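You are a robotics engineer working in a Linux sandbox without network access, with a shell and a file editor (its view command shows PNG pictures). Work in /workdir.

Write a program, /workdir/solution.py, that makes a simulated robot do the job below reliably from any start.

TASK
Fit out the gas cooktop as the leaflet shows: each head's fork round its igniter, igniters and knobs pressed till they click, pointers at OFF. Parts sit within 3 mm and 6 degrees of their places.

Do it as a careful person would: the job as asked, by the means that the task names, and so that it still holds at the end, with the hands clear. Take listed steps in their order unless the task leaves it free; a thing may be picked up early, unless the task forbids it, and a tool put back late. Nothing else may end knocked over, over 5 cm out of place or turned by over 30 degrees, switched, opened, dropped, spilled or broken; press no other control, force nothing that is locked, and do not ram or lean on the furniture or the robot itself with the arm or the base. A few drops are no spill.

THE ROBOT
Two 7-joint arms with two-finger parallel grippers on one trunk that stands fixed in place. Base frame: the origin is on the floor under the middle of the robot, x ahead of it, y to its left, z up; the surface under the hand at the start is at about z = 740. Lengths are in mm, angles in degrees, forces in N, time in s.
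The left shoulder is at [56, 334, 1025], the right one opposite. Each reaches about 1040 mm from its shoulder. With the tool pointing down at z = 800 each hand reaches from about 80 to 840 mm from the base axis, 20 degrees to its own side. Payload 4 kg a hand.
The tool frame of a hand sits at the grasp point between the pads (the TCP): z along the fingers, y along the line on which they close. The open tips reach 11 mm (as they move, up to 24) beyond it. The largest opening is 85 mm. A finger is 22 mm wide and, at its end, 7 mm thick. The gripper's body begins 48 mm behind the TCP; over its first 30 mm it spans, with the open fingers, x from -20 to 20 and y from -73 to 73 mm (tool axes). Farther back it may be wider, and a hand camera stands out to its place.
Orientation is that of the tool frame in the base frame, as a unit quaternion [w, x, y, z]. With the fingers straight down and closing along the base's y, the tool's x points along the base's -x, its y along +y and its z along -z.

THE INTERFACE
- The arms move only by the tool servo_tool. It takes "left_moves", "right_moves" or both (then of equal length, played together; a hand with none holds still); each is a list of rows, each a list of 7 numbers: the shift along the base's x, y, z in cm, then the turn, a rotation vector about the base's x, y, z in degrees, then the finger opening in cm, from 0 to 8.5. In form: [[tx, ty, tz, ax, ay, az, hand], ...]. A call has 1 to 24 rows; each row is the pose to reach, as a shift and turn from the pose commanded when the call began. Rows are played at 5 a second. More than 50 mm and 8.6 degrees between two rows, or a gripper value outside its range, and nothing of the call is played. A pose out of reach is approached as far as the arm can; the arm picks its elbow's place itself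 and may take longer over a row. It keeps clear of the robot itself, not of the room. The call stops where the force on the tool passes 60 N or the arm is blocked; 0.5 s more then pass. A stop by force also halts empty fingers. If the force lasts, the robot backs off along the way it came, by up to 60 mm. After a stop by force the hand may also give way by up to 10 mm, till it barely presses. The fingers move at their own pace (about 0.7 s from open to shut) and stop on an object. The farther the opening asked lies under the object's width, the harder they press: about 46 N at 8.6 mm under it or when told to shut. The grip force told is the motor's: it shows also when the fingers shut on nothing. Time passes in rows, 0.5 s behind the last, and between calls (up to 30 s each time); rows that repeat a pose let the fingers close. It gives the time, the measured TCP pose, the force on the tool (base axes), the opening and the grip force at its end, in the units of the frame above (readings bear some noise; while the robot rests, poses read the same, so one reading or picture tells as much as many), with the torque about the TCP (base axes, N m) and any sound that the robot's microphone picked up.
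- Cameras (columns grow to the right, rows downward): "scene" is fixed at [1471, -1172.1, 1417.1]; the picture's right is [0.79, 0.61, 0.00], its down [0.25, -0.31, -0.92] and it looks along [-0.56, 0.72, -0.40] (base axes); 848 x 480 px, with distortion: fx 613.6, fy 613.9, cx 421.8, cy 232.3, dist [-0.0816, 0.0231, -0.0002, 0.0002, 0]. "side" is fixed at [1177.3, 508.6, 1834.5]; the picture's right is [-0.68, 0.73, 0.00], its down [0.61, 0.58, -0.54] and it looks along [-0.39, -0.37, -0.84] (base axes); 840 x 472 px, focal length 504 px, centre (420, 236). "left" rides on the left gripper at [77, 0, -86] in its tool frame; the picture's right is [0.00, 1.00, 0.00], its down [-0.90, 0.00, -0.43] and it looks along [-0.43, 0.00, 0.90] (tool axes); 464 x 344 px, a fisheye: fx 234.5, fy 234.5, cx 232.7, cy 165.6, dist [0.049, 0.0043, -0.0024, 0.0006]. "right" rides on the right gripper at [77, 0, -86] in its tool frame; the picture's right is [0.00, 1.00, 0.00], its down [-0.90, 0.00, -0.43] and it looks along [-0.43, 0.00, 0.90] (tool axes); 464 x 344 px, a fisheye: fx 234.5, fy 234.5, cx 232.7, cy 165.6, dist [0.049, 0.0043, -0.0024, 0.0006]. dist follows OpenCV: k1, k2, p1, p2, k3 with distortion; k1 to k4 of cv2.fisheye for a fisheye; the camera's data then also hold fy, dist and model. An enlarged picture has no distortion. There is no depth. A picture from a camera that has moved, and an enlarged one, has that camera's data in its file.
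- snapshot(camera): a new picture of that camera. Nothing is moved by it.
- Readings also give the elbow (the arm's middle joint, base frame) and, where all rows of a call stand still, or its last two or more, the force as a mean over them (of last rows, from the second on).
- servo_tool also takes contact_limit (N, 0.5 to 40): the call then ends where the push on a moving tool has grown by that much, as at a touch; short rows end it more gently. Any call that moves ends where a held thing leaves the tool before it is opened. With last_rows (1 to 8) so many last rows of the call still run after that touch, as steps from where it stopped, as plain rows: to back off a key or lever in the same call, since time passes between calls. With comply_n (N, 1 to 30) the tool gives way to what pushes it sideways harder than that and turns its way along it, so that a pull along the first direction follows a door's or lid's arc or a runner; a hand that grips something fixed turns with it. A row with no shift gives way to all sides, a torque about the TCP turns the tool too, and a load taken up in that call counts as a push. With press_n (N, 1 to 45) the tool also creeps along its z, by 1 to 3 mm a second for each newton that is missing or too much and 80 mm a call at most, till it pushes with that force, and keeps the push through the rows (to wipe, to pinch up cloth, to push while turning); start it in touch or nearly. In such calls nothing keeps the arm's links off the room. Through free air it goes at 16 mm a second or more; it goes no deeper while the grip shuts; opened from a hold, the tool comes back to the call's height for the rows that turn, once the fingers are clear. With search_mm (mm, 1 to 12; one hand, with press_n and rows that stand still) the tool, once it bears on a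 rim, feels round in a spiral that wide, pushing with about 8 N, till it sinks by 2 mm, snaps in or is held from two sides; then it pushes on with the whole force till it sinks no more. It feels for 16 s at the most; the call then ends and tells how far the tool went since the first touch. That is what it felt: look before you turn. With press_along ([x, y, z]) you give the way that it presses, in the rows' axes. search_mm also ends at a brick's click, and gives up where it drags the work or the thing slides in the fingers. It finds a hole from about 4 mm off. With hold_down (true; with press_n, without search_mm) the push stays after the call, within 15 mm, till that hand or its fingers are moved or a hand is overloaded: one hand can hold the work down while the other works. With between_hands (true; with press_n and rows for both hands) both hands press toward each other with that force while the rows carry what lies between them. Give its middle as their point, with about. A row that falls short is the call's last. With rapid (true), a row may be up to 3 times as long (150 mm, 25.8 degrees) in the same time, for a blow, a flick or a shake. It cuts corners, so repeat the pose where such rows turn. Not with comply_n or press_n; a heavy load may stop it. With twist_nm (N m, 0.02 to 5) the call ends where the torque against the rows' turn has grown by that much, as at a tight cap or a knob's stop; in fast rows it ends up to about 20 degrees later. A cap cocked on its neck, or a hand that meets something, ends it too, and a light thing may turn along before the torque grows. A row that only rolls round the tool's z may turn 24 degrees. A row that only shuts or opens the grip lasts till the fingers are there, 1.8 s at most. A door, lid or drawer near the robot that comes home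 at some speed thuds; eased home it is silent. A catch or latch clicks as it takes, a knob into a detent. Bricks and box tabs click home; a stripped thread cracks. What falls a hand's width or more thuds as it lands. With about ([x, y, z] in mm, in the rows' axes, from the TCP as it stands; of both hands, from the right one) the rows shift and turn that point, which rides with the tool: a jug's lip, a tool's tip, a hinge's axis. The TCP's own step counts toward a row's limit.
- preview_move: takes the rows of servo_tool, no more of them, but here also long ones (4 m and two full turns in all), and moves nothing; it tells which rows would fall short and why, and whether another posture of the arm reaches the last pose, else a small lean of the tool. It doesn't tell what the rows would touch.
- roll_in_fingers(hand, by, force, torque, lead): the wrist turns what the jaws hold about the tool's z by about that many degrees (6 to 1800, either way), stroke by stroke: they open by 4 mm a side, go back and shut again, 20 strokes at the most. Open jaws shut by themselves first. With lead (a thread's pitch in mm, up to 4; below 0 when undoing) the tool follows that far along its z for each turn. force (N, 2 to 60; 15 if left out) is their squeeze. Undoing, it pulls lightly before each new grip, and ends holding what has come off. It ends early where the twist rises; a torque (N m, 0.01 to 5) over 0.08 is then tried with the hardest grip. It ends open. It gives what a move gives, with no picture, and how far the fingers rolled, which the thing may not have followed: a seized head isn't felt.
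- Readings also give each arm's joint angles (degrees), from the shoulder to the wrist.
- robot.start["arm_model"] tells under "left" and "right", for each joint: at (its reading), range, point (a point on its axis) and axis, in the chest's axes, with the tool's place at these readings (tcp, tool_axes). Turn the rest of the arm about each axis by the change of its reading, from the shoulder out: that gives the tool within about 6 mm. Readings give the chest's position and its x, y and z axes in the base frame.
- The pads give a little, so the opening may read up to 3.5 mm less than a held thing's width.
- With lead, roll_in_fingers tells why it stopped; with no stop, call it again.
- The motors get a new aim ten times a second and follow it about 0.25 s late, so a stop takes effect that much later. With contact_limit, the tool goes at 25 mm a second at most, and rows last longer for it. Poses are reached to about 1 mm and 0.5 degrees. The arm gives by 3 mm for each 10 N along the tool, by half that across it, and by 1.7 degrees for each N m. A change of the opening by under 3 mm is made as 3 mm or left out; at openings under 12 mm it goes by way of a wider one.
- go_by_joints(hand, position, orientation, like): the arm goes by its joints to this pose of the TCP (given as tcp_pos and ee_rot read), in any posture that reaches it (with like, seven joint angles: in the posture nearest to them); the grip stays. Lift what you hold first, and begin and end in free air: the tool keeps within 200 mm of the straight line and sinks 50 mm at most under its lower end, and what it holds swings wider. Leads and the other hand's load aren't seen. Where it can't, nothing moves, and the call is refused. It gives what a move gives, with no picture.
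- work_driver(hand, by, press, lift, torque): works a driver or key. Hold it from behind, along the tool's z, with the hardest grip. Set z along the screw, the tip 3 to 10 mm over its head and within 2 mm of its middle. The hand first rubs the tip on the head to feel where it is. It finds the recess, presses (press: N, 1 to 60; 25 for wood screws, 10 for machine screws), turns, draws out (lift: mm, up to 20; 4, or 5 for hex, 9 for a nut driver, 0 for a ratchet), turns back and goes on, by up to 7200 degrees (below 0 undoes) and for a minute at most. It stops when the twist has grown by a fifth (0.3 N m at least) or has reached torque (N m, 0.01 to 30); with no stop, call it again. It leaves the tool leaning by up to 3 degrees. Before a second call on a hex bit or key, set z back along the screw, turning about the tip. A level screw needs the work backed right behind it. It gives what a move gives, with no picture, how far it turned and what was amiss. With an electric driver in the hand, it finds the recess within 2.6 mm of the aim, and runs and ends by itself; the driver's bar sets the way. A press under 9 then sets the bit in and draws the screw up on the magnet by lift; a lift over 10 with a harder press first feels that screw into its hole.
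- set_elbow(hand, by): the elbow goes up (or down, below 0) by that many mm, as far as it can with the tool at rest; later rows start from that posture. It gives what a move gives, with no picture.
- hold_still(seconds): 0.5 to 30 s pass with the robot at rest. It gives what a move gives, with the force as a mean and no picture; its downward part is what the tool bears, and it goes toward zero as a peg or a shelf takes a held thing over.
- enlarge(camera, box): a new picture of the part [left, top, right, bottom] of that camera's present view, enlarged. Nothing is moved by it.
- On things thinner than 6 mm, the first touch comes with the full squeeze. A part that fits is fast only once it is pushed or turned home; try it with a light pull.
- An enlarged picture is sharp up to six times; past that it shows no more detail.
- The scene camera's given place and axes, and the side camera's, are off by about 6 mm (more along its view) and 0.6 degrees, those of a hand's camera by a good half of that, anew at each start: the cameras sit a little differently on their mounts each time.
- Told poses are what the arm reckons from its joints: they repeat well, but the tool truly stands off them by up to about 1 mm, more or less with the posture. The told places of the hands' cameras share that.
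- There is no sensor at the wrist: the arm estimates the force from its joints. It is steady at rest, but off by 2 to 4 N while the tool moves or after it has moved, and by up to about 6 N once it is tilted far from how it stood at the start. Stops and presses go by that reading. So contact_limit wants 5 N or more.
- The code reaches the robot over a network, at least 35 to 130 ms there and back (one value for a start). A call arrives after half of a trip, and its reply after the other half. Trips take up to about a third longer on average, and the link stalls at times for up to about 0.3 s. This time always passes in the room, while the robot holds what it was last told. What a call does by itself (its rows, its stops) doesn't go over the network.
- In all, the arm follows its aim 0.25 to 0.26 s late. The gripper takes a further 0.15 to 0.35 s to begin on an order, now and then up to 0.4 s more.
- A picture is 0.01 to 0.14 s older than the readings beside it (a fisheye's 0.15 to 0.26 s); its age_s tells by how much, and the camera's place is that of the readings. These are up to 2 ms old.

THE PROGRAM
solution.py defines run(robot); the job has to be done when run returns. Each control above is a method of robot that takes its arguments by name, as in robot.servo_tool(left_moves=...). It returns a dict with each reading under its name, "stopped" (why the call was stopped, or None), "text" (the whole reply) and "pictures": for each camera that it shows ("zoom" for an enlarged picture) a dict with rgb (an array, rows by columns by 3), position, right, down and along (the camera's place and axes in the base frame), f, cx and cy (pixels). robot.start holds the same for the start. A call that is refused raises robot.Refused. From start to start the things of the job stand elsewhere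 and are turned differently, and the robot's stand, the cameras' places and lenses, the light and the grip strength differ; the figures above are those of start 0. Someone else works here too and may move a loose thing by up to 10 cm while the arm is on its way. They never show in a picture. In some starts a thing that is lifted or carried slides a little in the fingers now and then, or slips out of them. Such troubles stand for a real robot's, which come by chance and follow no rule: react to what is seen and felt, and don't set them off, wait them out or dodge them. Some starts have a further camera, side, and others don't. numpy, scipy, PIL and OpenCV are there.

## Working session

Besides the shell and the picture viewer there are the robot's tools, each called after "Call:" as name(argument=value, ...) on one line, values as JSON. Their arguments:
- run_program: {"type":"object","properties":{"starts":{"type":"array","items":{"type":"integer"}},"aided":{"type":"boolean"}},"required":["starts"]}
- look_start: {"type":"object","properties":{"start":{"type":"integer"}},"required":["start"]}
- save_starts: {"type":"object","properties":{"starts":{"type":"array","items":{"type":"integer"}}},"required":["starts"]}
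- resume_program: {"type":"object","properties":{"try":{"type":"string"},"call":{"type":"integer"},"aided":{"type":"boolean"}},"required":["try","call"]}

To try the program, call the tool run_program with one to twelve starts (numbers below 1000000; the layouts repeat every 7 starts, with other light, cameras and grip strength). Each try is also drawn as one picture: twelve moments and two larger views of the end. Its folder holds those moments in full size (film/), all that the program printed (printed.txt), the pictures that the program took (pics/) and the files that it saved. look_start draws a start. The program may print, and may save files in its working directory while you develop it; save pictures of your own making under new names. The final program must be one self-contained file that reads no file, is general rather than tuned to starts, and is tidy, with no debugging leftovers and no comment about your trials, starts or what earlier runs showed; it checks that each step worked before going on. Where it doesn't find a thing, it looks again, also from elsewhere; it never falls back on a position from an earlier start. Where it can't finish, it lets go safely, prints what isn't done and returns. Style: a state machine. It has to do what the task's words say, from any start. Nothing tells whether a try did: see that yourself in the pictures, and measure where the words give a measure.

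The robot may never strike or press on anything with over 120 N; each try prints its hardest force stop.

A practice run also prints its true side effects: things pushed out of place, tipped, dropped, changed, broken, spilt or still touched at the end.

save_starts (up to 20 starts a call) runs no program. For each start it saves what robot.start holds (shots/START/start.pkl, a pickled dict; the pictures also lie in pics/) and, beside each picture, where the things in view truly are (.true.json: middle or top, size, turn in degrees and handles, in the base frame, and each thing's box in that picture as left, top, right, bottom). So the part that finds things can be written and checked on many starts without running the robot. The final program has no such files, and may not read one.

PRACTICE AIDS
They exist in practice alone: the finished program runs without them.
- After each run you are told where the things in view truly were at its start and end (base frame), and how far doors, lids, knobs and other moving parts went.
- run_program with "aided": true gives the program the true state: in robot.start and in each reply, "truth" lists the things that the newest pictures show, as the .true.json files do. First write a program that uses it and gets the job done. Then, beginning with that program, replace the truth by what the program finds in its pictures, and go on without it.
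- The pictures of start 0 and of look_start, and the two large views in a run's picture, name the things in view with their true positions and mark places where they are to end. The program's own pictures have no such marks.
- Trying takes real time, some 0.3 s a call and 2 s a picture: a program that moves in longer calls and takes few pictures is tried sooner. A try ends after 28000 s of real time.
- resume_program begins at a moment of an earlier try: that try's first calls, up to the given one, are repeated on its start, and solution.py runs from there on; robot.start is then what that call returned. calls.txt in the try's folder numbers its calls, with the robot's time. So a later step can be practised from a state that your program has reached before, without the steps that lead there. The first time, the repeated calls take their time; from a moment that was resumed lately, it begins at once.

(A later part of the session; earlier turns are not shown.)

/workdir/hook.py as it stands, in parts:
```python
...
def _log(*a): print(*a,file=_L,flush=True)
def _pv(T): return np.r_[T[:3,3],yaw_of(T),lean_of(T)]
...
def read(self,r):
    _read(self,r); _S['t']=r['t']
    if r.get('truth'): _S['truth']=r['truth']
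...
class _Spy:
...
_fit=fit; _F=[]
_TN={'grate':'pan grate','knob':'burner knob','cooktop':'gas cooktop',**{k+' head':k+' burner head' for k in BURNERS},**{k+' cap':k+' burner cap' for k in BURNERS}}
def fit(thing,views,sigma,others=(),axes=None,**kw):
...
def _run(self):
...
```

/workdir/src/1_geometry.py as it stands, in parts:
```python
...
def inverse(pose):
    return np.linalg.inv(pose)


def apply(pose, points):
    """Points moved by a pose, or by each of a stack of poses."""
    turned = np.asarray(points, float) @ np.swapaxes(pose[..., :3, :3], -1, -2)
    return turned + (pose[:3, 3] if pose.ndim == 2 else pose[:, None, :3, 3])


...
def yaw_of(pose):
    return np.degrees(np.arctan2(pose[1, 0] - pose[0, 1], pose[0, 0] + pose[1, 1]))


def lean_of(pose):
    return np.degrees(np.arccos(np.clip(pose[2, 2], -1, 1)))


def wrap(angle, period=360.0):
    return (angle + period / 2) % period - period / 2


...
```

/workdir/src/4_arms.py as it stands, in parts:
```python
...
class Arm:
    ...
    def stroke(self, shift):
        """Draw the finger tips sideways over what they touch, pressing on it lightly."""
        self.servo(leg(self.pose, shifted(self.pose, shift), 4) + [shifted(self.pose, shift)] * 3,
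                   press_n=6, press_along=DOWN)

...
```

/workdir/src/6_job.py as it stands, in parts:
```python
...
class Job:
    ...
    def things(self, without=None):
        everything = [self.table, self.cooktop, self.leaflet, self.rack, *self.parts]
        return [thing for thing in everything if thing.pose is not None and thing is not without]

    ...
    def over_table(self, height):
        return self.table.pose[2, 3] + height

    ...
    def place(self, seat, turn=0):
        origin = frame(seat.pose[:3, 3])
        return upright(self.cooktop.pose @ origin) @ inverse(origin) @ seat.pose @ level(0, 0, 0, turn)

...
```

```bash
cd /workdir && cat hook.py exp/drop.py exp/head.py build.sh ex.sh sm.sh mv.sh dr.py t24.py t25.py; ls; ls runs 2>/dev/null | head -30
```

```text
# ======== development hook
import pickle as _pk, time as _tm, traceback as _tb, os as _os
np.set_printoptions(precision=2,suppress=True,linewidth=250)
_L=open('log.txt','w'); _S=dict(t=0,n=0,truth=None,job=None,state='',pics=[],call=0)
def _log(*a): print(*a,file=_L,flush=True)
def _pv(T): return np.r_[T[:3,3],yaw_of(T),lean_of(T)]
def _six(T): return np.r_[T[:3,3],Rotation.from_matrix(T[:3,:3]).as_rotvec(degrees=True)]
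_read=Arm.read
def read(self,r):
    _read(self,r); _S['t']=r['t']
    if r.get('truth'): _S['truth']=r['truth']
Arm.read=read
_servo=Arm.servo
def servo(self,poses,**o):
    ok=_servo(self,poses,**o); d=(self.pose-poses[-1])[:3,3]; r=_S['last']
    _log('   #%d %.1f %s n%d %s'%(_S['call'],_S['t'],self.name[0],len(poses),o or ''),self.pose[:3,3].round(1),'h%.0f t%.0f'%(heading_of(self.pose),180-lean_of(self.pose)),'err',d.round(1),'%.1f'%np.linalg.norm(turn_between(self.pose,poses[-1])),'F',self.force,'w',self.width,self.squeeze,'q',np.round(r[self.name+'_joint angles'])[[3,4,5,6]],r.get('heard') or '',self.stopped or '',[l for l in r['text'].split('\n') if not l.startswith(('left','right','chest','t:','heard','stopped','truth'))] or '')
    return ok
Arm.servo=servo
class _Spy:
    def __init__(s,r): s._r=r
    def __getattr__(s,k):
        f=getattr(s._r,k)
        if k in('start','Refused'): return f
        def g(**kw):
            r=f(**kw); _S['call']+=1
            if k!='enlarge': _S['last']=r
            if r.get('truth'): _S['truth']=r['truth']
            if k=='enlarge': _S['pic']=r['pictures']['zoom']
            return r
        return g
_picture=Arm.picture
def picture(self,box):
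    v=_picture(self,box); p=_S['pic']; v.id=len(_S['pics'])
    _S['pics'].append(dict(jpg=cv2.imencode('.jpg',np.ascontiguousarray(p['rgb'][...,::-1]),[cv2.IMWRITE_JPEG_QUALITY,97,cv2.IMWRITE_JPEG_SAMPLING_FACTOR,cv2.IMWRITE_JPEG_SAMPLING_FACTOR_444])[1],f=p['f'],cx=p['cx'],cy=p['cy'],camera=v.camera,tool=self.pose,w=self.width,state=_S['state'],call=_S['call'],truth=_S['truth']))
    return v
Arm.picture=picture
_fit=fit; _F=[]
_TN={'grate':'pan grate','knob':'burner knob','cooktop':'gas cooktop',**{k+' head':k+' burner head' for k in BURNERS},**{k+' cap':k+' burner cap' for k in BURNERS}}
def fit(thing,views,sigma,others=(),axes=None,**kw):
    p0=thing.pose; q=_fit(thing,views,sigma,others,axes,**kw); tr=''
    T=[t for t in (_S['truth'] or []) if t['name']==_TN.get(thing.shape.name,thing.shape.name)]
    if T:
        c=apply(thing.pose,(0,8.5 if 'head' in thing.shape.name else 0,getattr(thing.shape,'height',-28)/2)); t=min(T,key=lambda t:np.linalg.norm(c-t['centre']))
        tr='| vs truth %s yaw %.1f tilt %s'%((c-t['centre']).round(1),wrap(yaw_of(thing.pose)-t['yaw'],max(getattr(thing.shape,'symmetry',360),1)),t.get('tilt'))
    _F.append(dict(name=thing.shape.name,before=p0,after=thing.pose,q=q,views=[v.id for v in views],state=_S['state'],others=[(o.shape.name,o.pose) for o in others],sigma=sigma,axes=axes))
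    _log('      fit%d %s v%s q%.2f'%(len(_F)-1,thing.shape.name,[v.id for v in views],q),_pv(thing.pose).round(1),tr)
    return q
_held=Job.see_held
def see_held(self,*a,**k):
    ok=_held(self,*a,**k); m=self.move; _log('      held',ok,_six(m.grasp@m.held).round(2)); return ok
Job.see_held=see_held
def _run(self):
    state=self.set_up; t0=_tm.time()
    try:
        while state:
            _S['state']=state.__name__; m=self.move; name=state.__name__
            _log('%s t=%.0f real=%.0f'%(name.upper(),_S['t'],_tm.time()-t0),*([m.seat.name,m.part.shape.name,m.arm.name,'cost %.1f'%m.cost] if name=='approach' else []))
            state=state()
            if name=='check' and m.part.pose is not None: _log('   RESULT',m.seat.name,'OK' if m.seat.part else 'NOT','click' if m.arm.clicked and m.seat.clicks else '',_pv(inverse(self.place(m.seat,m.turn))@m.part.pose).round(1))
            if name=='search': _log('   lost:',[p.shape.name for p in self.parts if p.pose is None])
            if name=='find_cooktop' and self.leaflet.pose is not None: _log('   leaflet',_pv(self.leaflet.pose),'table',self.table)
    except BaseException:
        _log(_tb.format_exc()); raise
    finally:
        _pk.dump(dict(pics=_S['pics'],fits=_F),open('log.pkl','wb'))
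Job.run=_run
def run(robot):
    Job(_Spy(robot)).run()

# ======== drop experiment
import random
_rng=random.Random(); _D=[]
def _tt(part,near):
    T=[t for t in _S['truth'] if t['name']==_TN.get(part.shape.name,part.shape.name)]
    return T
_carry=Job.carry
def carry(self):
    move,arm,part,seat=self.move,self.move.arm,self.move.part,self.move.seat
    T0=_tt(part,0); k=int(np.argmin([np.linalg.norm(np.array(t['centre'][:2])-part.pose[:2,3]) for t in T0]))
    listed=np.linalg.norm(np.array(T0[k]['centre'][:2])-part.pose[:2,3])<15
    if not listed or self.tries[part]>2 or _rng.random()>(0.9 if self.tries[part]==1 else 0.5): return _carry(self)
    other=self.arms[arm is self.arms[0]]
    if other.pose[1,3]*other.side<400 or other.pose[2,3]<self.table+280: other.follow(route(other.pose,self.home(other),hand_cloud(other.opening-PLAY),self.things()))
    heading=np.radians(heading_of(self.goal())); back=0 if part.shape.size>50 else part.shape.width/2+14
    pose=shifted(self.goal(),(-back*np.cos(heading),-back*np.sin(heading),seat.entry+30))
    cloud=np.vstack([hand_cloud(arm.width-PLAY),apply(move.held,part.shape.cloud(8))])
    rows=[];last=arm.pose
    for p in route(arm.pose,pose,cloud,self.things(part)): rows+=leg(last,p,35); last=p
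    n=_rng.randrange(len(rows)); rows=(rows+[last]*4)[:n+4]
    if len(rows)>24: arm.servo(rows[:-12]); n-=len(rows)-12; rows=rows[-12:]
    R=[np.r_[(p-arm.pose)[:3,3]/10,turn_between(arm.pose,p),0 if i<n else min(8.5,part.shape.width/10+2)].tolist() for i,p in enumerate(rows)]
    arm.read(self.robot.servo_tool(**{arm.name+'_moves':R})); arm.opening=min(85,part.shape.width+20)
    at=rows[n+1]@move.held; arm.follow([raised(arm.pose,LOOK)]); arm.opening=85.
    def over(x,y,z,dy=0):
        h=np.degrees(np.arctan2(y-arm.shoulder[1],x-arm.shoulder[0]))
        P=np.array([tool_pose((x,y,z),h,t)@frame((-b,dy,0)) for t in TILTS for b in (0,40,80)])
        return P[np.argmin(arm.strain(P)+np.tile([0,.5,1.5],len(TILTS)))]
    part.pose=None; V=[]
    for dy in (-45,45):
        self.travel(arm,over(*at[:2,3],self.table+230,dy)); V.append(arm.picture(WIDE).id)
    t=min(_tt(part,0),key=lambda t:min([np.linalg.norm(np.array(t['centre'])-o['centre']) for j,o in enumerate(T0) if j!=k]+[1e3])<2 or -1)
    c=np.array(t['centre'],float); C=[]
    if c[2]>700 and abs(c[1])<700:
        for dy in (-35,35):
            self.travel(arm,over(c[0],c[1],c[2]+(110 if part.shape.size<60 else 150),dy)); C+=[v.id for v in arm.look(c,part.shape.size+25)]
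    _log('DROP',part.shape.name,'from',_pv(at).round(0),'to',c,'yaw',t['yaw'],'tilt',t.get('tilt'),'size',t['size'],V,C)
    _D.append(dict(name=part.shape.name,at=at,truth=t,wide=V,close=C,things=[(o.shape.name,o.pose) for o in self.things()])); _pk.dump(_D,open('drops.pkl','wb'))
    if c[2]>700 and t.get('tilt',0)<6:
        part.pose=level(c[0],c[1],c[2]-part.shape.height/2,t['yaw'])@level(0,-8.5 if 'head' in part.shape.name else 0,0); return self.choose_move
    self.parts.remove(part); dead=[s for s in self.seats if s.shape is part.shape and not s.part][:1]
    for _ in range(2): dead+=[s for s in self.seats if s.under in dead and s not in dead]
    self.steps=[[s for s in st if s not in dead] for st in self.steps]; self.seats=[s for s in self.seats if s not in dead]
    return self.choose_move
Job.carry=carry
import time
np.set_printoptions(precision=2,suppress=True,linewidth=250)
def mkarm(robot,name):
    a=Arm.__new__(Arm); a.robot,a.name,a.side=robot,name,1 if name=='left' else -1; a.mount=MOUNT; a.read(robot.start); a.opening=0 if a.squeeze>5 else a.width
    a.lens=dict(f=234.5,cx=232.7,cy=165.6,rgb=np.zeros((344,464,3)))
    return a
def sv(a,poses,tag='',**o):
    t0=time.time(); rows=[np.r_[(p-a.pose)[:3,3]/10,turn_between(a.pose,p),a.opening/10].tolist() for p in poses]
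    try: r=a.robot.servo_tool(**{a.name+'_moves':rows},**o)
    except a.robot.Refused as e: print('refused',e); return
    a.read(r)
    print('%.1f'%r['t'],tag,o or '',a.pose[:3,3].round(1),'h%.1f t%.1f'%(heading_of(a.pose),180-lean_of(a.pose)),'F',a.force,'M',r[a.name+'_moment'],'w',a.width,a.squeeze,r.get('heard') or '',(a.stopped or '')[:90],'real %.1f'%(time.time()-t0))
    return r
#!/bin/bash
cd /workdir; cat src/[1-9]*.py > solution.py; if [ "$1" != final ]; then cat hook.py >> solution.py; fi; python3 -m py_compile solution.py && wc -l solution.py
#!/bin/bash
cd /workdir; cat src/[1-5]*.py exp/head.py exp/$1.py > solution.py; python3 -m py_compile solution.py
#!/bin/bash
# one line per move
for d in "$@"; do echo "== $d"; awk '/^APPROACH/{printf "\n%s %s %s %s %s", $2,$4,$5,$(NF-2),$NF; next} /RESULT/{s=$0; sub(/.*(OK|NOT)/,"",s); printf " %s%s", ($0~/ OK /?"OK":"NOT"), s} /^PUT_BACK/{printf " PUT_BACK"} /^PUSH_HOME/{printf " PUSH"} /search_mm/{printf " probe"} /left the tool/{printf " SLIP"} /  held False/{printf " heldF"} /^SEARCH/{printf " SEARCH"} /lost: \[.+\]/{printf " %s",$0} /Traceback/{printf " CRASH"} END{print ""}' runs/$d/log.txt | tr -s ' '; tail -1 runs/$d/log.txt | cut -c1-60; done
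#!/bin/bash
# mv.sh run n [from-state] [to-state]
awk -v N=$2 '/^APPROACH/{n++} n==N' runs/$1/log.txt | sed -n "/^${3:-APPROACH}/,/^${4:-CHOOSE}/p" | sed -e 's/ q \[[^]]*\]//' -e "s/\['stops so far[^]]*\]//" -e 's/; the commanded pose.*measured one//' -e "s/'press_along': \[0, 0, -1\], //" -e "s/'contact_limit'/cl/" | tr -s ' ' | cut -c1-${W:-170}
exec(open('vw.py').read().split("if __name__")[0])
def drops():
    out=[]
    for f in sorted(glob.glob('runs/*/drops.pkl')):
        L=load(f.split('/')[1])
        for d in pickle.load(open(f,'rb')): d['L']=L; d['run']=f.split('/')[1]; out.append(d)
    return out
if __name__=='__main__':
    ims=[]
    for k,d in enumerate(drops()):
        if d['truth']['tilt']>int(sys.argv[1]) and d['close']:
            im=(view(d['L'],d['close'][0]).rgb**.8*255).astype(np.uint8); im=cv2.resize(im,None,fx=380/max(im.shape),fy=380/max(im.shape),interpolation=cv2.INTER_AREA)
            cv2.putText(im,'%d %s t%d'%(k,d['name'],d['truth']['tilt']),(4,14),0,.5,(255,0,0)); ims.append(im)
    mont(ims,'v/a.png',5)
import sys,os
from dr import *
class R: pass
def mid(t): return apply(t.pose,(0,8.5 if 'head' in t.shape.name else 0,t.shape.height/2))
def scene(k):
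    d=D[k]; s=SH[d['name']]; r=R(); r.start=pickle.load(open(f'shots/0/start.pkl','rb')); j=Job(r)
    for a,b in d['things']:
        if a in('cooktop','leaflet','rack'): getattr(j,a).pose=b
        else: next(p for p in j.parts if p.shape.name==a and p.pose is None).pose=b
    j.table.pose=level(0,0,j.cooktop.pose[2,3]-46); part=next(p for p in j.parts if p.shape is s and p.pose is None)
    f=f'v/pose{k}.npy'
    if not os.path.exists(f):
        V=[view(d['L'],i) for i in d['close']]; c=np.array(d['truth']['centre'],float); oth=j.things()
        F=find_anyhow(s,V,c[:2]+[2,-3],15,c[2]+spread(12,6),2 if s is GRATE else .8,oth); T=[Thing(s,p) for _,p in best_few(s,F,oth,20,3,12)]
        if k==34:
            T=[Thing(s,shifted(p,c-s.middle(p))) for p in [level(0,0,0,a)@frame(turn=(0,90,0)) for a in range(0,360,20)]]
        for t in T: settle(t,V,oth)
        t=max(T,key=lambda t:agreement(t,V,oth)*could_rest(t,oth,4)); np.save(f,t.pose); print('  fitted',(mid(t)-c).round(1),'lean %.0f'%lean_of(t.pose),d['truth']['tilt'],agreement(t,V,oth).round())
    part.pose=np.load(f); return j,part
D=drops()
if __name__=='__main__':
  for k in map(int,sys.argv[1:]):
    j,part=scene(k); seat=next(s for s in j.seats if s.shape is part.shape); print(k,part.shape.name,part.shape.middle(part.pose).round(),'axis',part.pose[:3,2].round(2))
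    for n in range(6):
        t0=time.time(); m=min([j.best_move(part,s) for s in j.seats if s.shape is part.shape],key=lambda m:m.cost)
        if not np.isfinite(m.cost): m=j.rescue(part)
        j.move=m; a=part.pose@m.grasp
        if not np.isfinite(m.cost): print('   STUCK'); break
        if m.seat:
            b=j.place(m.seat,m.turn); print('   %s %s cost %.1f pick h%.0f t%.0f -> h%.0f t%.0f lean %.0f at'%(m.seat.name,m.arm.name,m.cost,heading_of(a),tilt_of(a),heading_of(b@m.grasp),tilt_of(b@m.grasp),lean_of(b)),b[:3,3].round(),'%.0fs'%(time.time()-t0),flush=True); part.pose=b
            if lean_of(b)<70: break
        else: print('   drag',m.arm.name,'cost %.1f h%.0f t%.0f'%(m.cost,heading_of(a),tilt_of(a)),m.stroke.round(),'%.0fs'%(time.time()-t0),flush=True); ax=unit(part.pose[:3,2]*[1,1,0]); al=ax*(ax@m.stroke); part.pose=shifted(part.pose,al+(m.stroke-al)/2 if part.shape is IGNITER else m.stroke)
from t24 import *
for k in (24,22,35,27,34):
    j,part=scene(k); shape=part.shape; P=j.rested(part).pose; loc=apply(inverse(j.cooktop.pose),shape.middle(P))
    print(k,'covered',j.is_covered(part),clearance(apply(part.pose,shape.hull)[None]+[0,0,5],[j.cooktop]),'local',loc.round(),len(j.free_spots(part)))
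    if not shape.bands: continue
    cloud=hand_cloud(shape.width); downhill=np.degrees(np.arctan2(-P[2,1],-P[2,0]))
    G=np.array([level(0,0,z,downhill+turn)@tool_pose((0,0,0),0,tilt)@frame((across,0,depth-tip_reach(shape.width))) for turn in (0,180) for z in shape.bands for tilt in range(-180,180,10) for across,depth in ((0,8),(0,4),(-7,3.5),(7,3.5))])
    T=P@G; w=np.abs(tilt_of(T)-23)<60; own=clearance(apply(T,cloud),[Thing(shape,P)])>1.2
    st=np.isfinite(tool_costs(j.arms,T,cloud,[]).min(0)); print('  tilt ok',w.sum(),'own',(w&own).sum(),'strain',(w&own&st).sum(),sorted({(int(heading_of(t)),int(tilt_of(t))) for t in T[w&own&st]}))
    for o in j.things(part):
        ok=np.isfinite(tool_costs(j.arms,T[w&own&st],cloud,[o]).min(0))
        if not ok.all(): print('    ',o.shape.name,ok.sum(),sorted({int(tilt_of(t)) for t in T[w&own&st][ok]}))
__pycache__
build.sh
dev.py
dr.py
ed.py
ex.sh
exp
geo.py
hook.py
lib0.py
mont.py
mv.sh
old
pics
runs
shots
sm.sh
solution.py
src
st1.py
start0
t.py
t1.py
t10.py
t11.py
t12.py
t2.py
t20.py
t21.py
t22.py
t23.py
t24.py
t25.py
t3.py
t4.py
t5.py
t6.py
t7.py
t8.py
t9.py
truth.py
v
vw.py
002_start6
003_start1
004_start1
005_start1
006_start1
007_start0
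007_start1
007_start10
007_start11
007_start2
007_start3
007_start4
007_start5
007_start6
007_start7
007_start8
007_start9
008_start0
008_start4
009_start0
010_start0
011_start0
012_start14
012_start15
012_start16
012_start17
013_start21
013_start22
013_start23
013_start24
```

```bash
cd /workdir && cp hook.py old/hook_v1.py && python3 - <<'E'
s=open('hook.py').read()
i=s.index("def _run(self):"); j=s.index("def run(robot):")
new='''_settle=settle
def settle(*a):
    _S['quiet']=True
    try: return _settle(*a)
    finally: _S['quiet']=False
def _vs(thing):
    T=[t for t in (_S['truth'] or []) if t['name']==_TN.get(thing.shape.name,thing.shape.name)]
    if not T: return ''
    c=apply(thing.pose,(0,8.5 if 'head' in thing.shape.name else 0,getattr(thing.shape,'height',-28)/2)); t=min(T,key=lambda t:np.linalg.norm(c-t['centre']))
    return '| vs truth %s yaw %.1f tilt %s'%((c-t['centre']).round(1),wrap(yaw_of(thing.pose)-t['yaw'],max(getattr(thing.shape,'symmetry',360),1)),t.get('tilt'))
_inspect=Job.inspect
def inspect(self,part,spot):
    n=len(_S['pics']); ok=_inspect(self,part,spot); V=list(range(n,len(_S['pics'])))
    _S.setdefault('insp',[]).append(dict(name=part.shape.name,spot=spot,views=V,things=[(o.shape.name,o.pose) for o in self.things(part)],pose=part.pose,truth=_S['truth']))
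    _log('   INSPECT%d'%(len(_S['insp'])-1),part.shape.name,spot.round(),'v',V,ok,*([_pv(part.pose).round(1),_vs(part)] if ok else [])); return ok
Job.inspect=inspect
_forget=Job.forget
def forget(self,part): _log('   FORGET',part.shape.name,_pv(part.pose).round()); _forget(self,part)
Job.forget=forget
_T0=_tm.time()
def _wrap(name):
    f=getattr(Job,name)
    def g(self):
        _S['state']=name; m=self.move; c0=_tm.process_time(); n=len(_S['pics'])
        _log('%s t=%.0f real=%.0f'%(name.upper(),_S['t'],_tm.time()-_T0),*([m.seat.name if m.seat else 'drag %s'%m.stroke.round(),'/',m.part.shape.name,'/',m.arm.name,'lean %.0f'%lean_of(m.part.pose),'cost %.1f'%m.cost] if name in('approach','drag') else []))
        if name=='choose_move': _S.setdefault('scenes',[]).append(dict(call=_S['call'],t=_S['t'],things=[(o.shape.name,o.pose) for o in self.things()],seated=[s.name for s in self.seats if s.part]))
        try: nxt=f(self)
        except self.robot.Refused as e: _log('   REFUSED',str(e)[:300]); raise
        if name=='check' and m.part.pose is not None: _log('   RESULT',m.seat.name,'OK' if m.seat.part else 'NOT','click' if m.arm.clicked and m.seat.clicks else '',_pv(inverse(self.place(m.seat,m.turn))@m.part.pose).round(1))
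        if name in('survey','hunt') and any(p.pose is None for p in self.parts): _log('   lost:',[p.shape.name for p in self.parts if p.pose is None],'views',n,len(_S['pics']))
        if name=='find_cooktop' and self.leaflet.pose is not None: _log('   leaflet',_pv(self.leaflet.pose),'table',self.over_table(0))
        return nxt
    g.__name__=name; setattr(Job,name,g)
def _hook():
    for n in 'set_up find_cooktop survey hunt choose_move drag approach grasp put_back carry align seat_part release check push_home finish report'.split(): _wrap(n)
def run(robot):
    _hook()
    try: Job(_Spy(robot)).run()
    except BaseException: _log(_tb.format_exc()); raise
    finally: _pk.dump(dict(pics=_S['pics'],fits=_F,insp=_S.get('insp'),scenes=_S.get('scenes')),open('log.pkl','wb'))
'''
s=s[:i]+new
a=s.index("def fit(thing"); b=s.index("    _F.append")
s=s[:a]+"""def fit(thing,views,sigma,others=(),axes=None,*a,**kw):
    p0=thing.pose; q=_fit(thing,views,sigma,others,axes,*a,**kw)
    if _S.get('quiet'): return q
    tr=_vs(thing)
"""+s[b:]
open('hook.py','w').write(s)
E
cat > sm.sh <<'E'
#!/bin/bash
# one line per move
for d in "$@"; do echo "== $d"; awk '/^(APPROACH|DRAG)/{s=$0; sub(/^[A-Z]* /,"",s); sub(/real=[0-9]* /,"",s); sub(/lean 0 /,"",s); n=split(s,a,"/"); printf "\n%s %s", a[1], a[3]; next} /RESULT/{s=$0; sub(/.*(OK|NOT)/,"",s); printf " %s%s", ($0~/ OK /?"OK":"NOT"), s} /^PUT_BACK/{printf " PUT_BACK"} /^PUSH_HOME/{printf " PUSH"} /search_mm/{printf " probe"} /left the tool/{printf " SLIP"} /  held False/{printf " heldF"} /^DROP/{printf " DROP"} /FORGET/{printf " FORGET(%s)",$2} /INSPECT/{printf " insp%s", ($0~/True/?"+":"-")} /REFUSED/{printf " REFUSED"} /lost: \[.+\]/{printf " hunt"} /Traceback/{printf " CRASH"} END{print ""}' runs/$d/log.txt | tr -s ' '; tail -1 runs/$d/log.txt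 | cut -c1-60; done
E
cat > odd.sh <<'E'
#!/bin/bash
# only the moves that were not plain
for d in "$@"; do ./sm.sh $d | grep -v -E '^t=[0-9]+ [a-z ]+ cost [0-9.]+ OK( click)? \[[^]]*\]$' | grep -v '^$'; cat runs/$d/printed.txt | tail -2; done
E
chmod +x odd.sh; ./build.sh
```

```text
1742 solution.py
```

Call:
run_program(starts=[28,29,30,31,32,33,34])

```text
start 28: the program ran to its end; ended at 707 s after 461 calls; force stops 0; side effects: none; picture: runs/015_start28/film.png
truly, at the start (base frame, mm): gas cooktop middle [657.0, -15.0, 772.0], turned 88.0 degrees; large burner head middle [782.0, -295.0, 746.0], turned 94.0 degrees; large burner cap middle [490.0, -304.0, 746.0], turned 82.0 degrees; pan grate middle [820.0, -466.0, 766.0], turned 65.0 degrees; medium burner head middle [683.0, -296.0, 746.0], turned 101.0 degrees; medium burner cap middle [635.0, 284.0, 746.0], turned 75.0 degrees; pan grate middle [552.0, -503.0, 766.0], turned 100.0 degrees; small burner head middle [577.0, -328.0, 746.0], turned 95.0 degrees; small burner cap middle [484.0, 268.0, 746.0], turned 57.0 degrees; pan grate middle [510.0, 477.0, 766.0], turned 102.0 degrees; flame ring middle [725.0, 337.0, 747.0], turned 86.0 degrees; wok ring middle [696.0, 563.0, 752.0], turned 89.0 degrees; igniter middle [785.0, 275.0, 763.0], turned 90.0 degrees; burner knob middle [868.0, 309.0, 752.0], turned 93.0 degrees; igniter middle [740.0, 275.0, 763.0], turned 90.0 degrees; burner knob middle [903.0, 394.0, 752.0], turned 86.0 degrees
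truly, at the end (base frame, mm): gas cooktop middle [657.0, -15.0, 772.0], turned 88.0 degrees; large burner head middle [571.0, -117.0, 800.0], turned 88.0 degrees; large burner cap middle [579.0, -117.0, 815.0], turned 60.0 degrees; pan grate middle [579.0, -118.0, 812.0], turned 88.0 degrees; medium burner head middle [541.0, 94.0, 800.0], turned 88.0 degrees; medium burner cap middle [550.0, 94.0, 807.0], turned 48.0 degrees; pan grate middle [550.0, 93.0, 812.0], turned 89.0 degrees; small burner head middle [741.0, 87.0, 800.0], turned 88.0 degrees; small burner cap middle [750.0, 87.0, 807.0], turned 76.0 degrees; pan grate middle [750.0, 88.0, 812.0], turned 88.0 degrees; flame ring middle [579.0, -117.0, 807.0], turned 53.0 degrees; wok ring middle [580.0, -118.0, 844.0], turned -1.0 degrees; igniter middle [717.0, 88.0, 804.0], turned 75.0 degrees; burner knob middle [815.0, -66.0, 803.0], turned 88.0 degrees; igniter middle [536.0, -116.0, 804.0], turned 55.0 degrees; burner knob middle [813.0, -128.0, 803.0], turned 86.0 degrees
The cooktop is fitted out.

start 29: the program ran to its end; ended at 728 s after 479 calls; force stops 0; side effects: none; picture: runs/015_start29/film.png
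truly, at the start (base frame, mm): gas cooktop middle [655.0, 12.0, 772.0], turned 90.0 degrees; large burner head middle [805.0, -306.0, 746.0], turned 78.0 degrees; large burner cap middle [412.0, -279.0, 746.0], turned 80.0 degrees; pan grate middle [769.0, -488.0, 766.0], turned 79.0 degrees; medium burner head middle [682.0, -275.0, 746.0], turned 87.0 degrees; medium burner cap middle [608.0, 322.0, 746.0], turned 74.0 degrees; pan grate middle [478.0, -460.0, 766.0], turned 98.0 degrees; small burner head middle [581.0, -260.0, 746.0], turned 95.0 degrees; small burner cap middle [514.0, 290.0, 746.0], turned 106.0 degrees; pan grate middle [450.0, 458.0, 766.0], turned 90.0 degrees; flame ring middle [693.0, 380.0, 747.0], turned 97.0 degrees; wok ring middle [664.0, 495.0, 752.0], turned 85.0 degrees; igniter middle [785.0, 275.0, 763.0], turned 90.0 degrees; burner knob middle [909.0, 331.0, 752.0], turned 88.0 degrees; igniter middle [740.0, 275.0, 763.0], turned 90.0 degrees; burner knob middle [786.0, 337.0, 752.0], turned 92.0 degrees
truly, at the end (base frame, mm): gas cooktop middle [655.0, 12.0, 772.0], turned 90.0 degrees; large burner head middle [572.0, -93.0, 801.0], turned 93.0 degrees; large burner cap middle [581.0, -93.0, 816.0], turned 60.0 degrees; pan grate middle [581.0, -93.0, 812.0], turned 90.0 degrees; medium burner head middle [537.0, 118.0, 801.0], turned 89.0 degrees; medium burner cap middle [545.0, 118.0, 808.0], turned 49.0 degrees; pan grate middle [544.0, 117.0, 812.0], turned 90.0 degrees; small burner head middle [736.0, 118.0, 800.0], turned 91.0 degrees; small burner cap middle [745.0, 118.0, 807.0], turned 126.0 degrees; pan grate middle [746.0, 117.0, 812.0], turned 90.0 degrees; flame ring middle [581.0, -93.0, 808.0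], turned 62.0 degrees; wok ring middle [581.0, -92.0, 844.0], turned 0.0 degrees; igniter middle [537.0, -93.0, 804.0], turned 56.0 degrees; burner knob middle [815.0, -95.0, 803.0], turned 90.0 degrees; igniter middle [507.0, 117.0, 804.0], turned 72.0 degrees; burner knob middle [815.0, -157.0, 803.0], turned 90.0 degrees
The cooktop is fitted out.

start 30: the program ran to its end; ended at 725 s after 486 calls; force stops 0; side effects: none; picture: runs/015_start30/film.png
truly, at the start (base frame, mm): gas cooktop middle [666.0, -10.0, 772.0], turned 90.0 degrees; large burner head middle [783.0, -316.0, 746.0], turned 81.0 degrees; large burner cap middle [419.0, -288.0, 746.0], turned 97.0 degrees; pan grate middle [779.0, -477.0, 766.0], turned 79.0 degrees; medium burner head middle [679.0, -315.0, 746.0], turned 83.0 degrees; medium burner cap middle [631.0, 280.0, 746.0], turned 82.0 degrees; pan grate middle [478.0, -443.0, 766.0], turned 96.0 degrees; small burner head middle [564.0, -283.0, 746.0], turned 104.0 degrees; small burner cap middle [454.0, 258.0, 746.0], turned 91.0 degrees; pan grate middle [484.0, 453.0, 766.0], turned 93.0 degrees; flame ring middle [707.0, 362.0, 747.0], turned 88.0 degrees; wok ring middle [696.0, 489.0, 752.0], turned 96.0 degrees; igniter middle [785.0, 275.0, 763.0], turned 90.0 degrees; burner knob middle [914.0, 274.0, 752.0], turned 81.0 degrees; igniter middle [740.0, 275.0, 763.0], turned 90.0 degrees; burner knob middle [857.0, 432.0, 752.0], turned 88.0 degrees
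truly, at the end (base frame, mm): gas cooktop middle [666.0, -10.0, 772.0], turned 90.0 degrees; large burner head middle [583.0, -115.0, 800.0], turned 90.0 degrees; large burner cap middle [591.0, -115.0, 815.0], turned 172.0 degrees; pan grate middle [592.0, -115.0, 812.0], turned 90.0 degrees; medium burner head middle [547.0, 94.0, 801.0], turned 93.0 degrees; medium burner cap middle [556.0, 94.0, 808.0], turned 96.0 degrees; pan grate middle [555.0, 94.0, 812.0], turned 90.0 degrees; small burner head middle [747.0, 95.0, 800.0], turned 90.0 degrees; small burner cap middle [756.0, 95.0, 807.0], turned 131.0 degrees; pan grate middle [756.0, 95.0, 812.0], turned 90.0 degrees; flame ring middle [592.0, -115.0, 807.0], turned 39.0 degrees; wok ring middle [591.0, -116.0, 844.0], turned 0.0 degrees; igniter middle [722.0, 95.0, 804.0], turned 77.0 degrees; burner knob middle [826.0, -55.0, 803.0], turned 89.0 degrees; igniter middle [517.0, 94.0, 804.0], turned 67.0 degrees; burner knob middle [827.0, -179.0, 803.0], turned 90.0 degrees
The cooktop is fitted out.

start 31: the program ran to its end; ended at 819 s after 504 calls; force stops 0; side effects: none; picture: runs/015_start31/film.png
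truly, at the start (base frame, mm): gas cooktop middle [678.0, -9.0, 772.0], turned 85.0 degrees; large burner head middle [776.0, -307.0, 746.0], turned 95.0 degrees; large burner cap middle [468.0, -312.0, 746.0], turned 65.0 degrees; pan grate middle [748.0, -468.0, 766.0], turned 80.0 degrees; medium burner head middle [680.0, -287.0, 746.0], turned 91.0 degrees; medium burner cap middle [608.0, 303.0, 746.0], turned 84.0 degrees; pan grate middle [468.0, -485.0, 766.0], turned 95.0 degrees; small burner head middle [592.0, -313.0, 746.0], turned 106.0 degrees; small burner cap middle [501.0, 280.0, 746.0], turned 79.0 degrees; pan grate middle [493.0, 461.0, 766.0], turned 75.0 degrees; flame ring middle [666.0, 394.0, 747.0], turned 79.0 degrees; wok ring middle [693.0, 551.0, 752.0], turned 88.0 degrees; igniter middle [785.0, 275.0, 763.0], turned 90.0 degrees; burner knob middle [808.0, 335.0, 752.0], turned 63.0 degrees; igniter middle [740.0, 275.0, 763.0], turned 90.0 degrees; burner knob middle [884.0, 367.0, 752.0], turned 77.0 degrees
truly, at the end (base frame, mm): gas cooktop middle [678.0, -9.0, 772.0], turned 85.0 degrees; large burner head middle [586.0, -107.0, 801.0], turned 87.0 degrees; large burner cap middle [595.0, -108.0, 816.0], turned 118.0 degrees; pan grate middle [577.0, 105.0, 812.0], turned 85.0 degrees; medium burner head middle [569.0, 106.0, 801.0], turned 89.0 degrees; medium burner cap middle [577.0, 105.0, 808.0], turned 60.0 degrees; pan grate middle [595.0, -107.0, 812.0], turned 85.0 degrees; small burner head middle [768.0, 90.0, 800.0], turned 85.0 degrees; small burner cap middle [776.0, 89.0, 807.0], turned 130.0 degrees; pan grate middle [776.0, 88.0, 812.0], turned 85.0 degrees; flame ring middle [595.0, -108.0, 808.0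], turned 40.0 degrees; wok ring middle [595.0, -109.0, 844.0], turned -4.0 degrees; igniter middle [743.0, 91.0, 804.0], turned 77.0 degrees; burner knob middle [824.0, -191.0, 803.0], turned 84.0 degrees; igniter middle [539.0, 108.0, 804.0], turned 72.0 degrees; burner knob middle [834.0, -67.0, 803.0], turned 84.0 degrees
The cooktop is fitted out.

start 32: the program ran to its end; ended at 812 s after 528 calls; force stops 0; side effects: none; picture: runs/015_start32/film.png
truly, at the start (base frame, mm): gas cooktop middle [689.0, -4.0, 772.0], turned 94.0 degrees; large burner head middle [790.0, -299.0, 746.0], turned 67.0 degrees; large burner cap middle [455.0, -300.0, 746.0], turned 90.0 degrees; pan grate middle [769.0, -465.0, 766.0], turned 84.0 degrees; medium burner head middle [678.0, -313.0, 746.0], turned 109.0 degrees; medium burner cap middle [624.0, 306.0, 746.0], turned 81.0 degrees; pan grate middle [493.0, -469.0, 766.0], turned 83.0 degrees; small burner head middle [586.0, -303.0, 746.0], turned 94.0 degrees; small burner cap middle [445.0, 297.0, 746.0], turned 78.0 degrees; pan grate middle [489.0, 478.0, 766.0], turned 96.0 degrees; flame ring middle [699.0, 395.0, 747.0], turned 86.0 degrees; wok ring middle [683.0, 542.0, 752.0], turned 104.0 degrees; igniter middle [785.0, 275.0, 763.0], turned 90.0 degrees; burner knob middle [856.0, 340.0, 752.0], turned 74.0 degrees; igniter middle [740.0, 275.0, 763.0], turned 90.0 degrees; burner knob middle [773.0, 422.0, 752.0], turned 90.0 degrees
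truly, at the end (base frame, mm): gas cooktop middle [689.0, -4.0, 772.0], turned 94.0 degrees; large burner head middle [613.0, -115.0, 800.0], turned 94.0 degrees; large burner cap middle [621.0, -115.0, 815.0], turned 110.0 degrees; pan grate middle [621.0, -115.0, 812.0], turned 94.0 degrees; medium burner head middle [563.0, 91.0, 800.0], turned 93.0 degrees; medium burner cap middle [571.0, 92.0, 807.0], turned 59.0 degrees; pan grate middle [571.0, 91.0, 812.0], turned 94.0 degrees; small burner head middle [763.0, 106.0, 800.0], turned 93.0 degrees; small burner cap middle [772.0, 107.0, 807.0], turned 50.0 degrees; pan grate middle [771.0, 106.0, 812.0], turned 94.0 degrees; flame ring middle [622.0, -115.0, 807.0], turned 50.0 degrees; wok ring middle [621.0, -116.0, 844.0], turned 4.0 degrees; igniter middle [738.0, 104.0, 804.0], turned 81.0 degrees; burner knob middle [856.0, -100.0, 803.0], turned 93.0 degrees; igniter middle [579.0, -118.0, 804.0], turned 57.0 degrees; burner knob middle [861.0, -162.0, 803.0], turned 95.0 degrees
The cooktop is fitted out.

start 33: the program ran to its end; ended at 466 s after 327 calls; force stops 0; side effects: none; picture: runs/015_start33/film.png
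truly, at the start (base frame, mm): gas cooktop middle [689.0, -13.0, 772.0], turned 89.0 degrees; large burner head middle [825.0, -297.0, 746.0], turned 103.0 degrees; large burner cap middle [510.0, -312.0, 746.0], turned 92.0 degrees; pan grate middle [737.0, -451.0, 766.0], turned 86.0 degrees; medium burner head middle [692.0, -293.0, 746.0], turned 59.0 degrees; medium burner cap middle [611.0, 289.0, 746.0], turned 81.0 degrees; pan grate middle [509.0, -492.0, 766.0], turned 90.0 degrees; small burner head middle [595.0, -304.0, 746.0], turned 93.0 degrees; small burner cap middle [500.0, 277.0, 746.0], turned 105.0 degrees; pan grate middle [506.0, 469.0, 766.0], turned 123.0 degrees; flame ring middle [691.0, 398.0, 747.0], turned 102.0 degrees; wok ring middle [705.0, 530.0, 752.0], turned 90.0 degrees; igniter middle [785.0, 275.0, 763.0], turned 90.0 degrees; burner knob middle [869.0, 291.0, 752.0], turned 89.0 degrees; igniter middle [740.0, 275.0, 763.0], turned 90.0 degrees; burner knob middle [774.0, 344.0, 752.0], turned 84.0 degrees
truly, at the end (base frame, mm): gas cooktop middle [689.0, -13.0, 772.0], turned 89.0 degrees; large burner head middle [825.0, -297.0, 746.0], turned 103.0 degrees; large burner cap middle [510.0, -312.0, 746.0], turned 92.0 degrees; pan grate middle [737.0, -451.0, 766.0], turned 86.0 degrees; medium burner head middle [692.0, -293.0, 746.0], turned 59.0 degrees; medium burner cap middle [611.0, 289.0, 746.0], turned 81.0 degrees; pan grate middle [509.0, -492.0, 766.0], turned 90.0 degrees; small burner head middle [595.0, -304.0, 746.0], turned 93.0 degrees; small burner cap middle [500.0, 277.0, 746.0], turned 105.0 degrees; pan grate middle [506.0, 469.0, 766.0], turned 123.0 degrees; flame ring middle [691.0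, 398.0, 747.0], turned 102.0 degrees; wok ring middle [705.0, 530.0, 752.0], turned 90.0 degrees; igniter middle [747.0, 91.0, 804.0], turned 74.0 degrees; burner knob middle [869.0, 291.0, 752.0], turned 89.0 degrees; igniter middle [733.0, 316.0, 746.0], turned 89.0 degrees; burner knob middle [774.0, 344.0, 752.0], turned 84.0 degrees
Not done: large igniter, large head, medium head, small head, flame ring, large cap, medium cap, small cap, large knob, medium knob, small knob, large grate, medium grate, small grate, wok ring

start 34: the program ran to its end; ended at 880 s after 520 calls; force stops 0; side effects: none; picture: runs/015_start34/film.png
truly, at the start (base frame, mm): gas cooktop middle [692.0, -5.0, 772.0], turned 94.0 degrees; large burner head middle [781.0, -295.0, 746.0], turned 84.0 degrees; large burner cap middle [481.0, -295.0, 746.0], turned 101.0 degrees; pan grate middle [764.0, -466.0, 766.0], turned 69.0 degrees; medium burner head middle [683.0, -290.0, 746.0], turned 81.0 degrees; medium burner cap middle [639.0, 282.0, 746.0], turned 98.0 degrees; pan grate middle [466.0, -464.0, 766.0], turned 71.0 degrees; small burner head middle [583.0, -281.0, 746.0], turned 95.0 degrees; small burner cap middle [563.0, 305.0, 746.0], turned 73.0 degrees; pan grate middle [513.0, 445.0, 766.0], turned 93.0 degrees; flame ring middle [682.0, 372.0, 747.0], turned 62.0 degrees; wok ring middle [698.0, 537.0, 752.0], turned 90.0 degrees; igniter middle [785.0, 275.0, 763.0], turned 90.0 degrees; burner knob middle [896.0, 294.0, 752.0], turned 77.0 degrees; igniter middle [740.0, 275.0, 763.0], turned 90.0 degrees; burner knob middle [768.0, 405.0, 752.0], turned 119.0 degrees
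truly, at the end (base frame, mm): gas cooktop middle [692.0, -5.0, 772.0], turned 94.0 degrees; large burner head middle [615.0, -115.0, 800.0], turned 95.0 degrees; large burner cap middle [625.0, -115.0, 815.0], turned 89.0 degrees; pan grate middle [625.0, -114.0, 812.0], turned 94.0 degrees; medium burner head middle [566.0, 91.0, 800.0], turned 94.0 degrees; medium burner cap middle [575.0, 92.0, 807.0], turned 102.0 degrees; pan grate middle [575.0, 93.0, 812.0], turned 94.0 degrees; small burner head middle [766.0, 106.0, 800.0], turned 94.0 degrees; small burner cap middle [775.0, 107.0, 807.0], turned 22.0 degrees; pan grate middle [775.0, 106.0, 812.0], turned 94.0 degrees; flame ring middle [624.0, -115.0, 807.0], turned 21.0 degrees; wok ring middle [625.0, -115.0, 844.0], turned 4.0 degrees; igniter middle [741.0, 104.0, 804.0], turned 82.0 degrees; burner knob middle [855.0, -39.0, 803.0], turned 95.0 degrees; igniter middle [582.0, -118.0, 804.0], turned 54.0 degrees; burner knob middle [863.0, -163.0, 803.0], turned 94.0 degrees
The cooktop is fitted out.
```

```bash
cd /workdir && cp solution.py old/solution_run015.py && ./odd.sh 015_start{28,29,30,31,32,33,34}
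```

```text
== 015_start28
t=390 small knob left cost 2.0 NOT [ 0. 0.2 0.1 -0.1 0. ] PUSH OK click [ 0.1 -0.1 -0.6 -0.2 0. ]
t=437 medium knob left cost 4.9 NOT [0.1 0.3 1.3 0.3 0. ] PUSH OK click [ 0.1 0.1 -0.3 -2.4 0. ]
REPORT t=706 real=690
The cooktop is fitted out.
== 015_start29
t=74 small igniter left cost 0.1 probe OK click [-0.1 0.6 0. 0. 0. ]
t=114 medium igniter left cost 0.1
t=148 large igniter left cost 0.2
t=432 small knob left cost 1.7 NOT [-0.1 -0.2 0.4 -0.4 0. ] PUSH OK click [-0.1 0.3 -0.9 0.1 0. ]
REPORT t=728 real=695
The cooktop is fitted out.
== 015_start30
t=396 small knob left cost 2.7 NOT [-0. 0.1 0.5 0. 0. ] PUSH OK click [ 0. -0.1 -0.7 -0.8 0. ]
t=543 medium knob right cost 1.2 NOT [-0.1 0.7 1.5 0.1 0. ] PUSH OK click [ 0.1 0.3 0.4 -0.8 0. ]
REPORT t=726 real=728
The cooktop is fitted out.
== 015_start31
t=329 large cap right cost 1.5 SLIP PUT_BACK FORGET(large) insp+
t=457 small knob left cost 2.9 NOT [0.2 0. 0.7 0.4 0. ] PUSH OK click [-0.2 0.3 -0.6 -0.9 0. ]
t=536 large knob right cost 0.9 NOT [-0.1 0.6 -0. 0. 0. ] PUSH OK click [ 0. 0.2 -0.9 -1.2 0. ]
t=626 medium knob right cost 2.8 NOT [-0.4 0. 0.8 -0.5 0. ] PUSH OK click [-0.1 -0. 0.2 -1.9 0. ]
REPORT t=819 real=793
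The cooktop is fitted out.
== 015_start32
t=129 small igniter left cost 0.0
t=315 small cap left cost 1.4 PUT_BACK FORGET(small) insp+
t=371 small cap left cost 1.2 probe OK [1.5 0.7 0.3 0. 0. ]
t=450 small knob left cost 2.6 NOT [ 0.2 -0.1 0.8 -0.1 0. ] PUSH OK click [ 0.1 -0.1 -0.9 0.9 0. ]
t=536 large knob right cost 1.1 NOT [-0.2 0.3 0.6 0.9 0. ] PUSH OK click [-0.1 0.1 -0.7 1.3 0. ]
t=622 medium knob right cost 3.0 NOT [-0.5 0.3 1.5 -0.4 0. ] PUSH OK click [-0.1 0. 0.6 -1.3 0. ]
REPORT t=812 real=860
The cooktop is fitted out.
== 015_start33
t=103 large igniter left cost 0.0 PUT_BACK FORGET(igniter) insp+
t=164 relay left lean 88 cost 51.8 OK [-1.5 1.1 0.1 0. 0.4]
t=198 relay left lean 90 cost 50.0 OK [ 0.8 2.2 -0.4 0.1 0.7]
t=222 relay left lean 91 cost 50.0 OK [ 0.8 2.4 -0.4 -0.2 0.8]
t=245 relay left lean 91 cost 50.0 OK [ 0.3 2.3 -0.3 -0.2 0.9]
t=268 relay left lean 91 cost 50.0 OK [-0.2 1.1 0.1 -0. 0.6]
t=291 relay left lean 90 cost 50.0 OK [ 0.5 2.4 0. -0.1 0.9]
t=314 relay left lean 91 cost 50.0 OK [-1.2 0.8 1.2 -0. 0.4]
t=337 relay left lean 90 cost 50.0 OK [ 0. 1.2 0.2 -0. 0.4]
t=360 relay left lean 90 cost 50.0 OK [-1.4 2.4 -0.3 -0.2 0.8]
t=384 relay left lean 91 cost 50.0 OK [1.5 0.6 0.1 0. 0.4]
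t=407 relay left lean 90 cost 50.0 OK [-0.1 2.6 -0.3 -0.2 1. ]
REPORT t=466 real=462
Not done: large igniter, large head, medium head, small head, flame ring, large cap, medium cap, small cap, large knob, medium knob, small knob, large grate, medium grate, small grate, wok ring
== 015_start34
t=168 large head right cost 0.0 PUT_BACK FORGET(large) insp+
t=228 large head right lean 2 cost 0.4 probe OK [-0.2 0.7 -0.2 1.2 0. ]
t=291 medium head right cost 0.2 probe OK [-0.6 0.4 -0.1 0.7 0. ]
t=527 small knob left cost 3.0 NOT [0.1 0. 0.5 0. 0. ] PUSH OK click [ 0.1 -0.2 -1. 0.9 0. ]
t=608 large knob right cost 1.2 NOT [-0.1 0.6 -0.1 0.8 0. ] PUSH OK click [ 0. 0.1 -0.9 -0.1 0. ]
REPORT t=880 real=918
The cooktop is fitted out.
```

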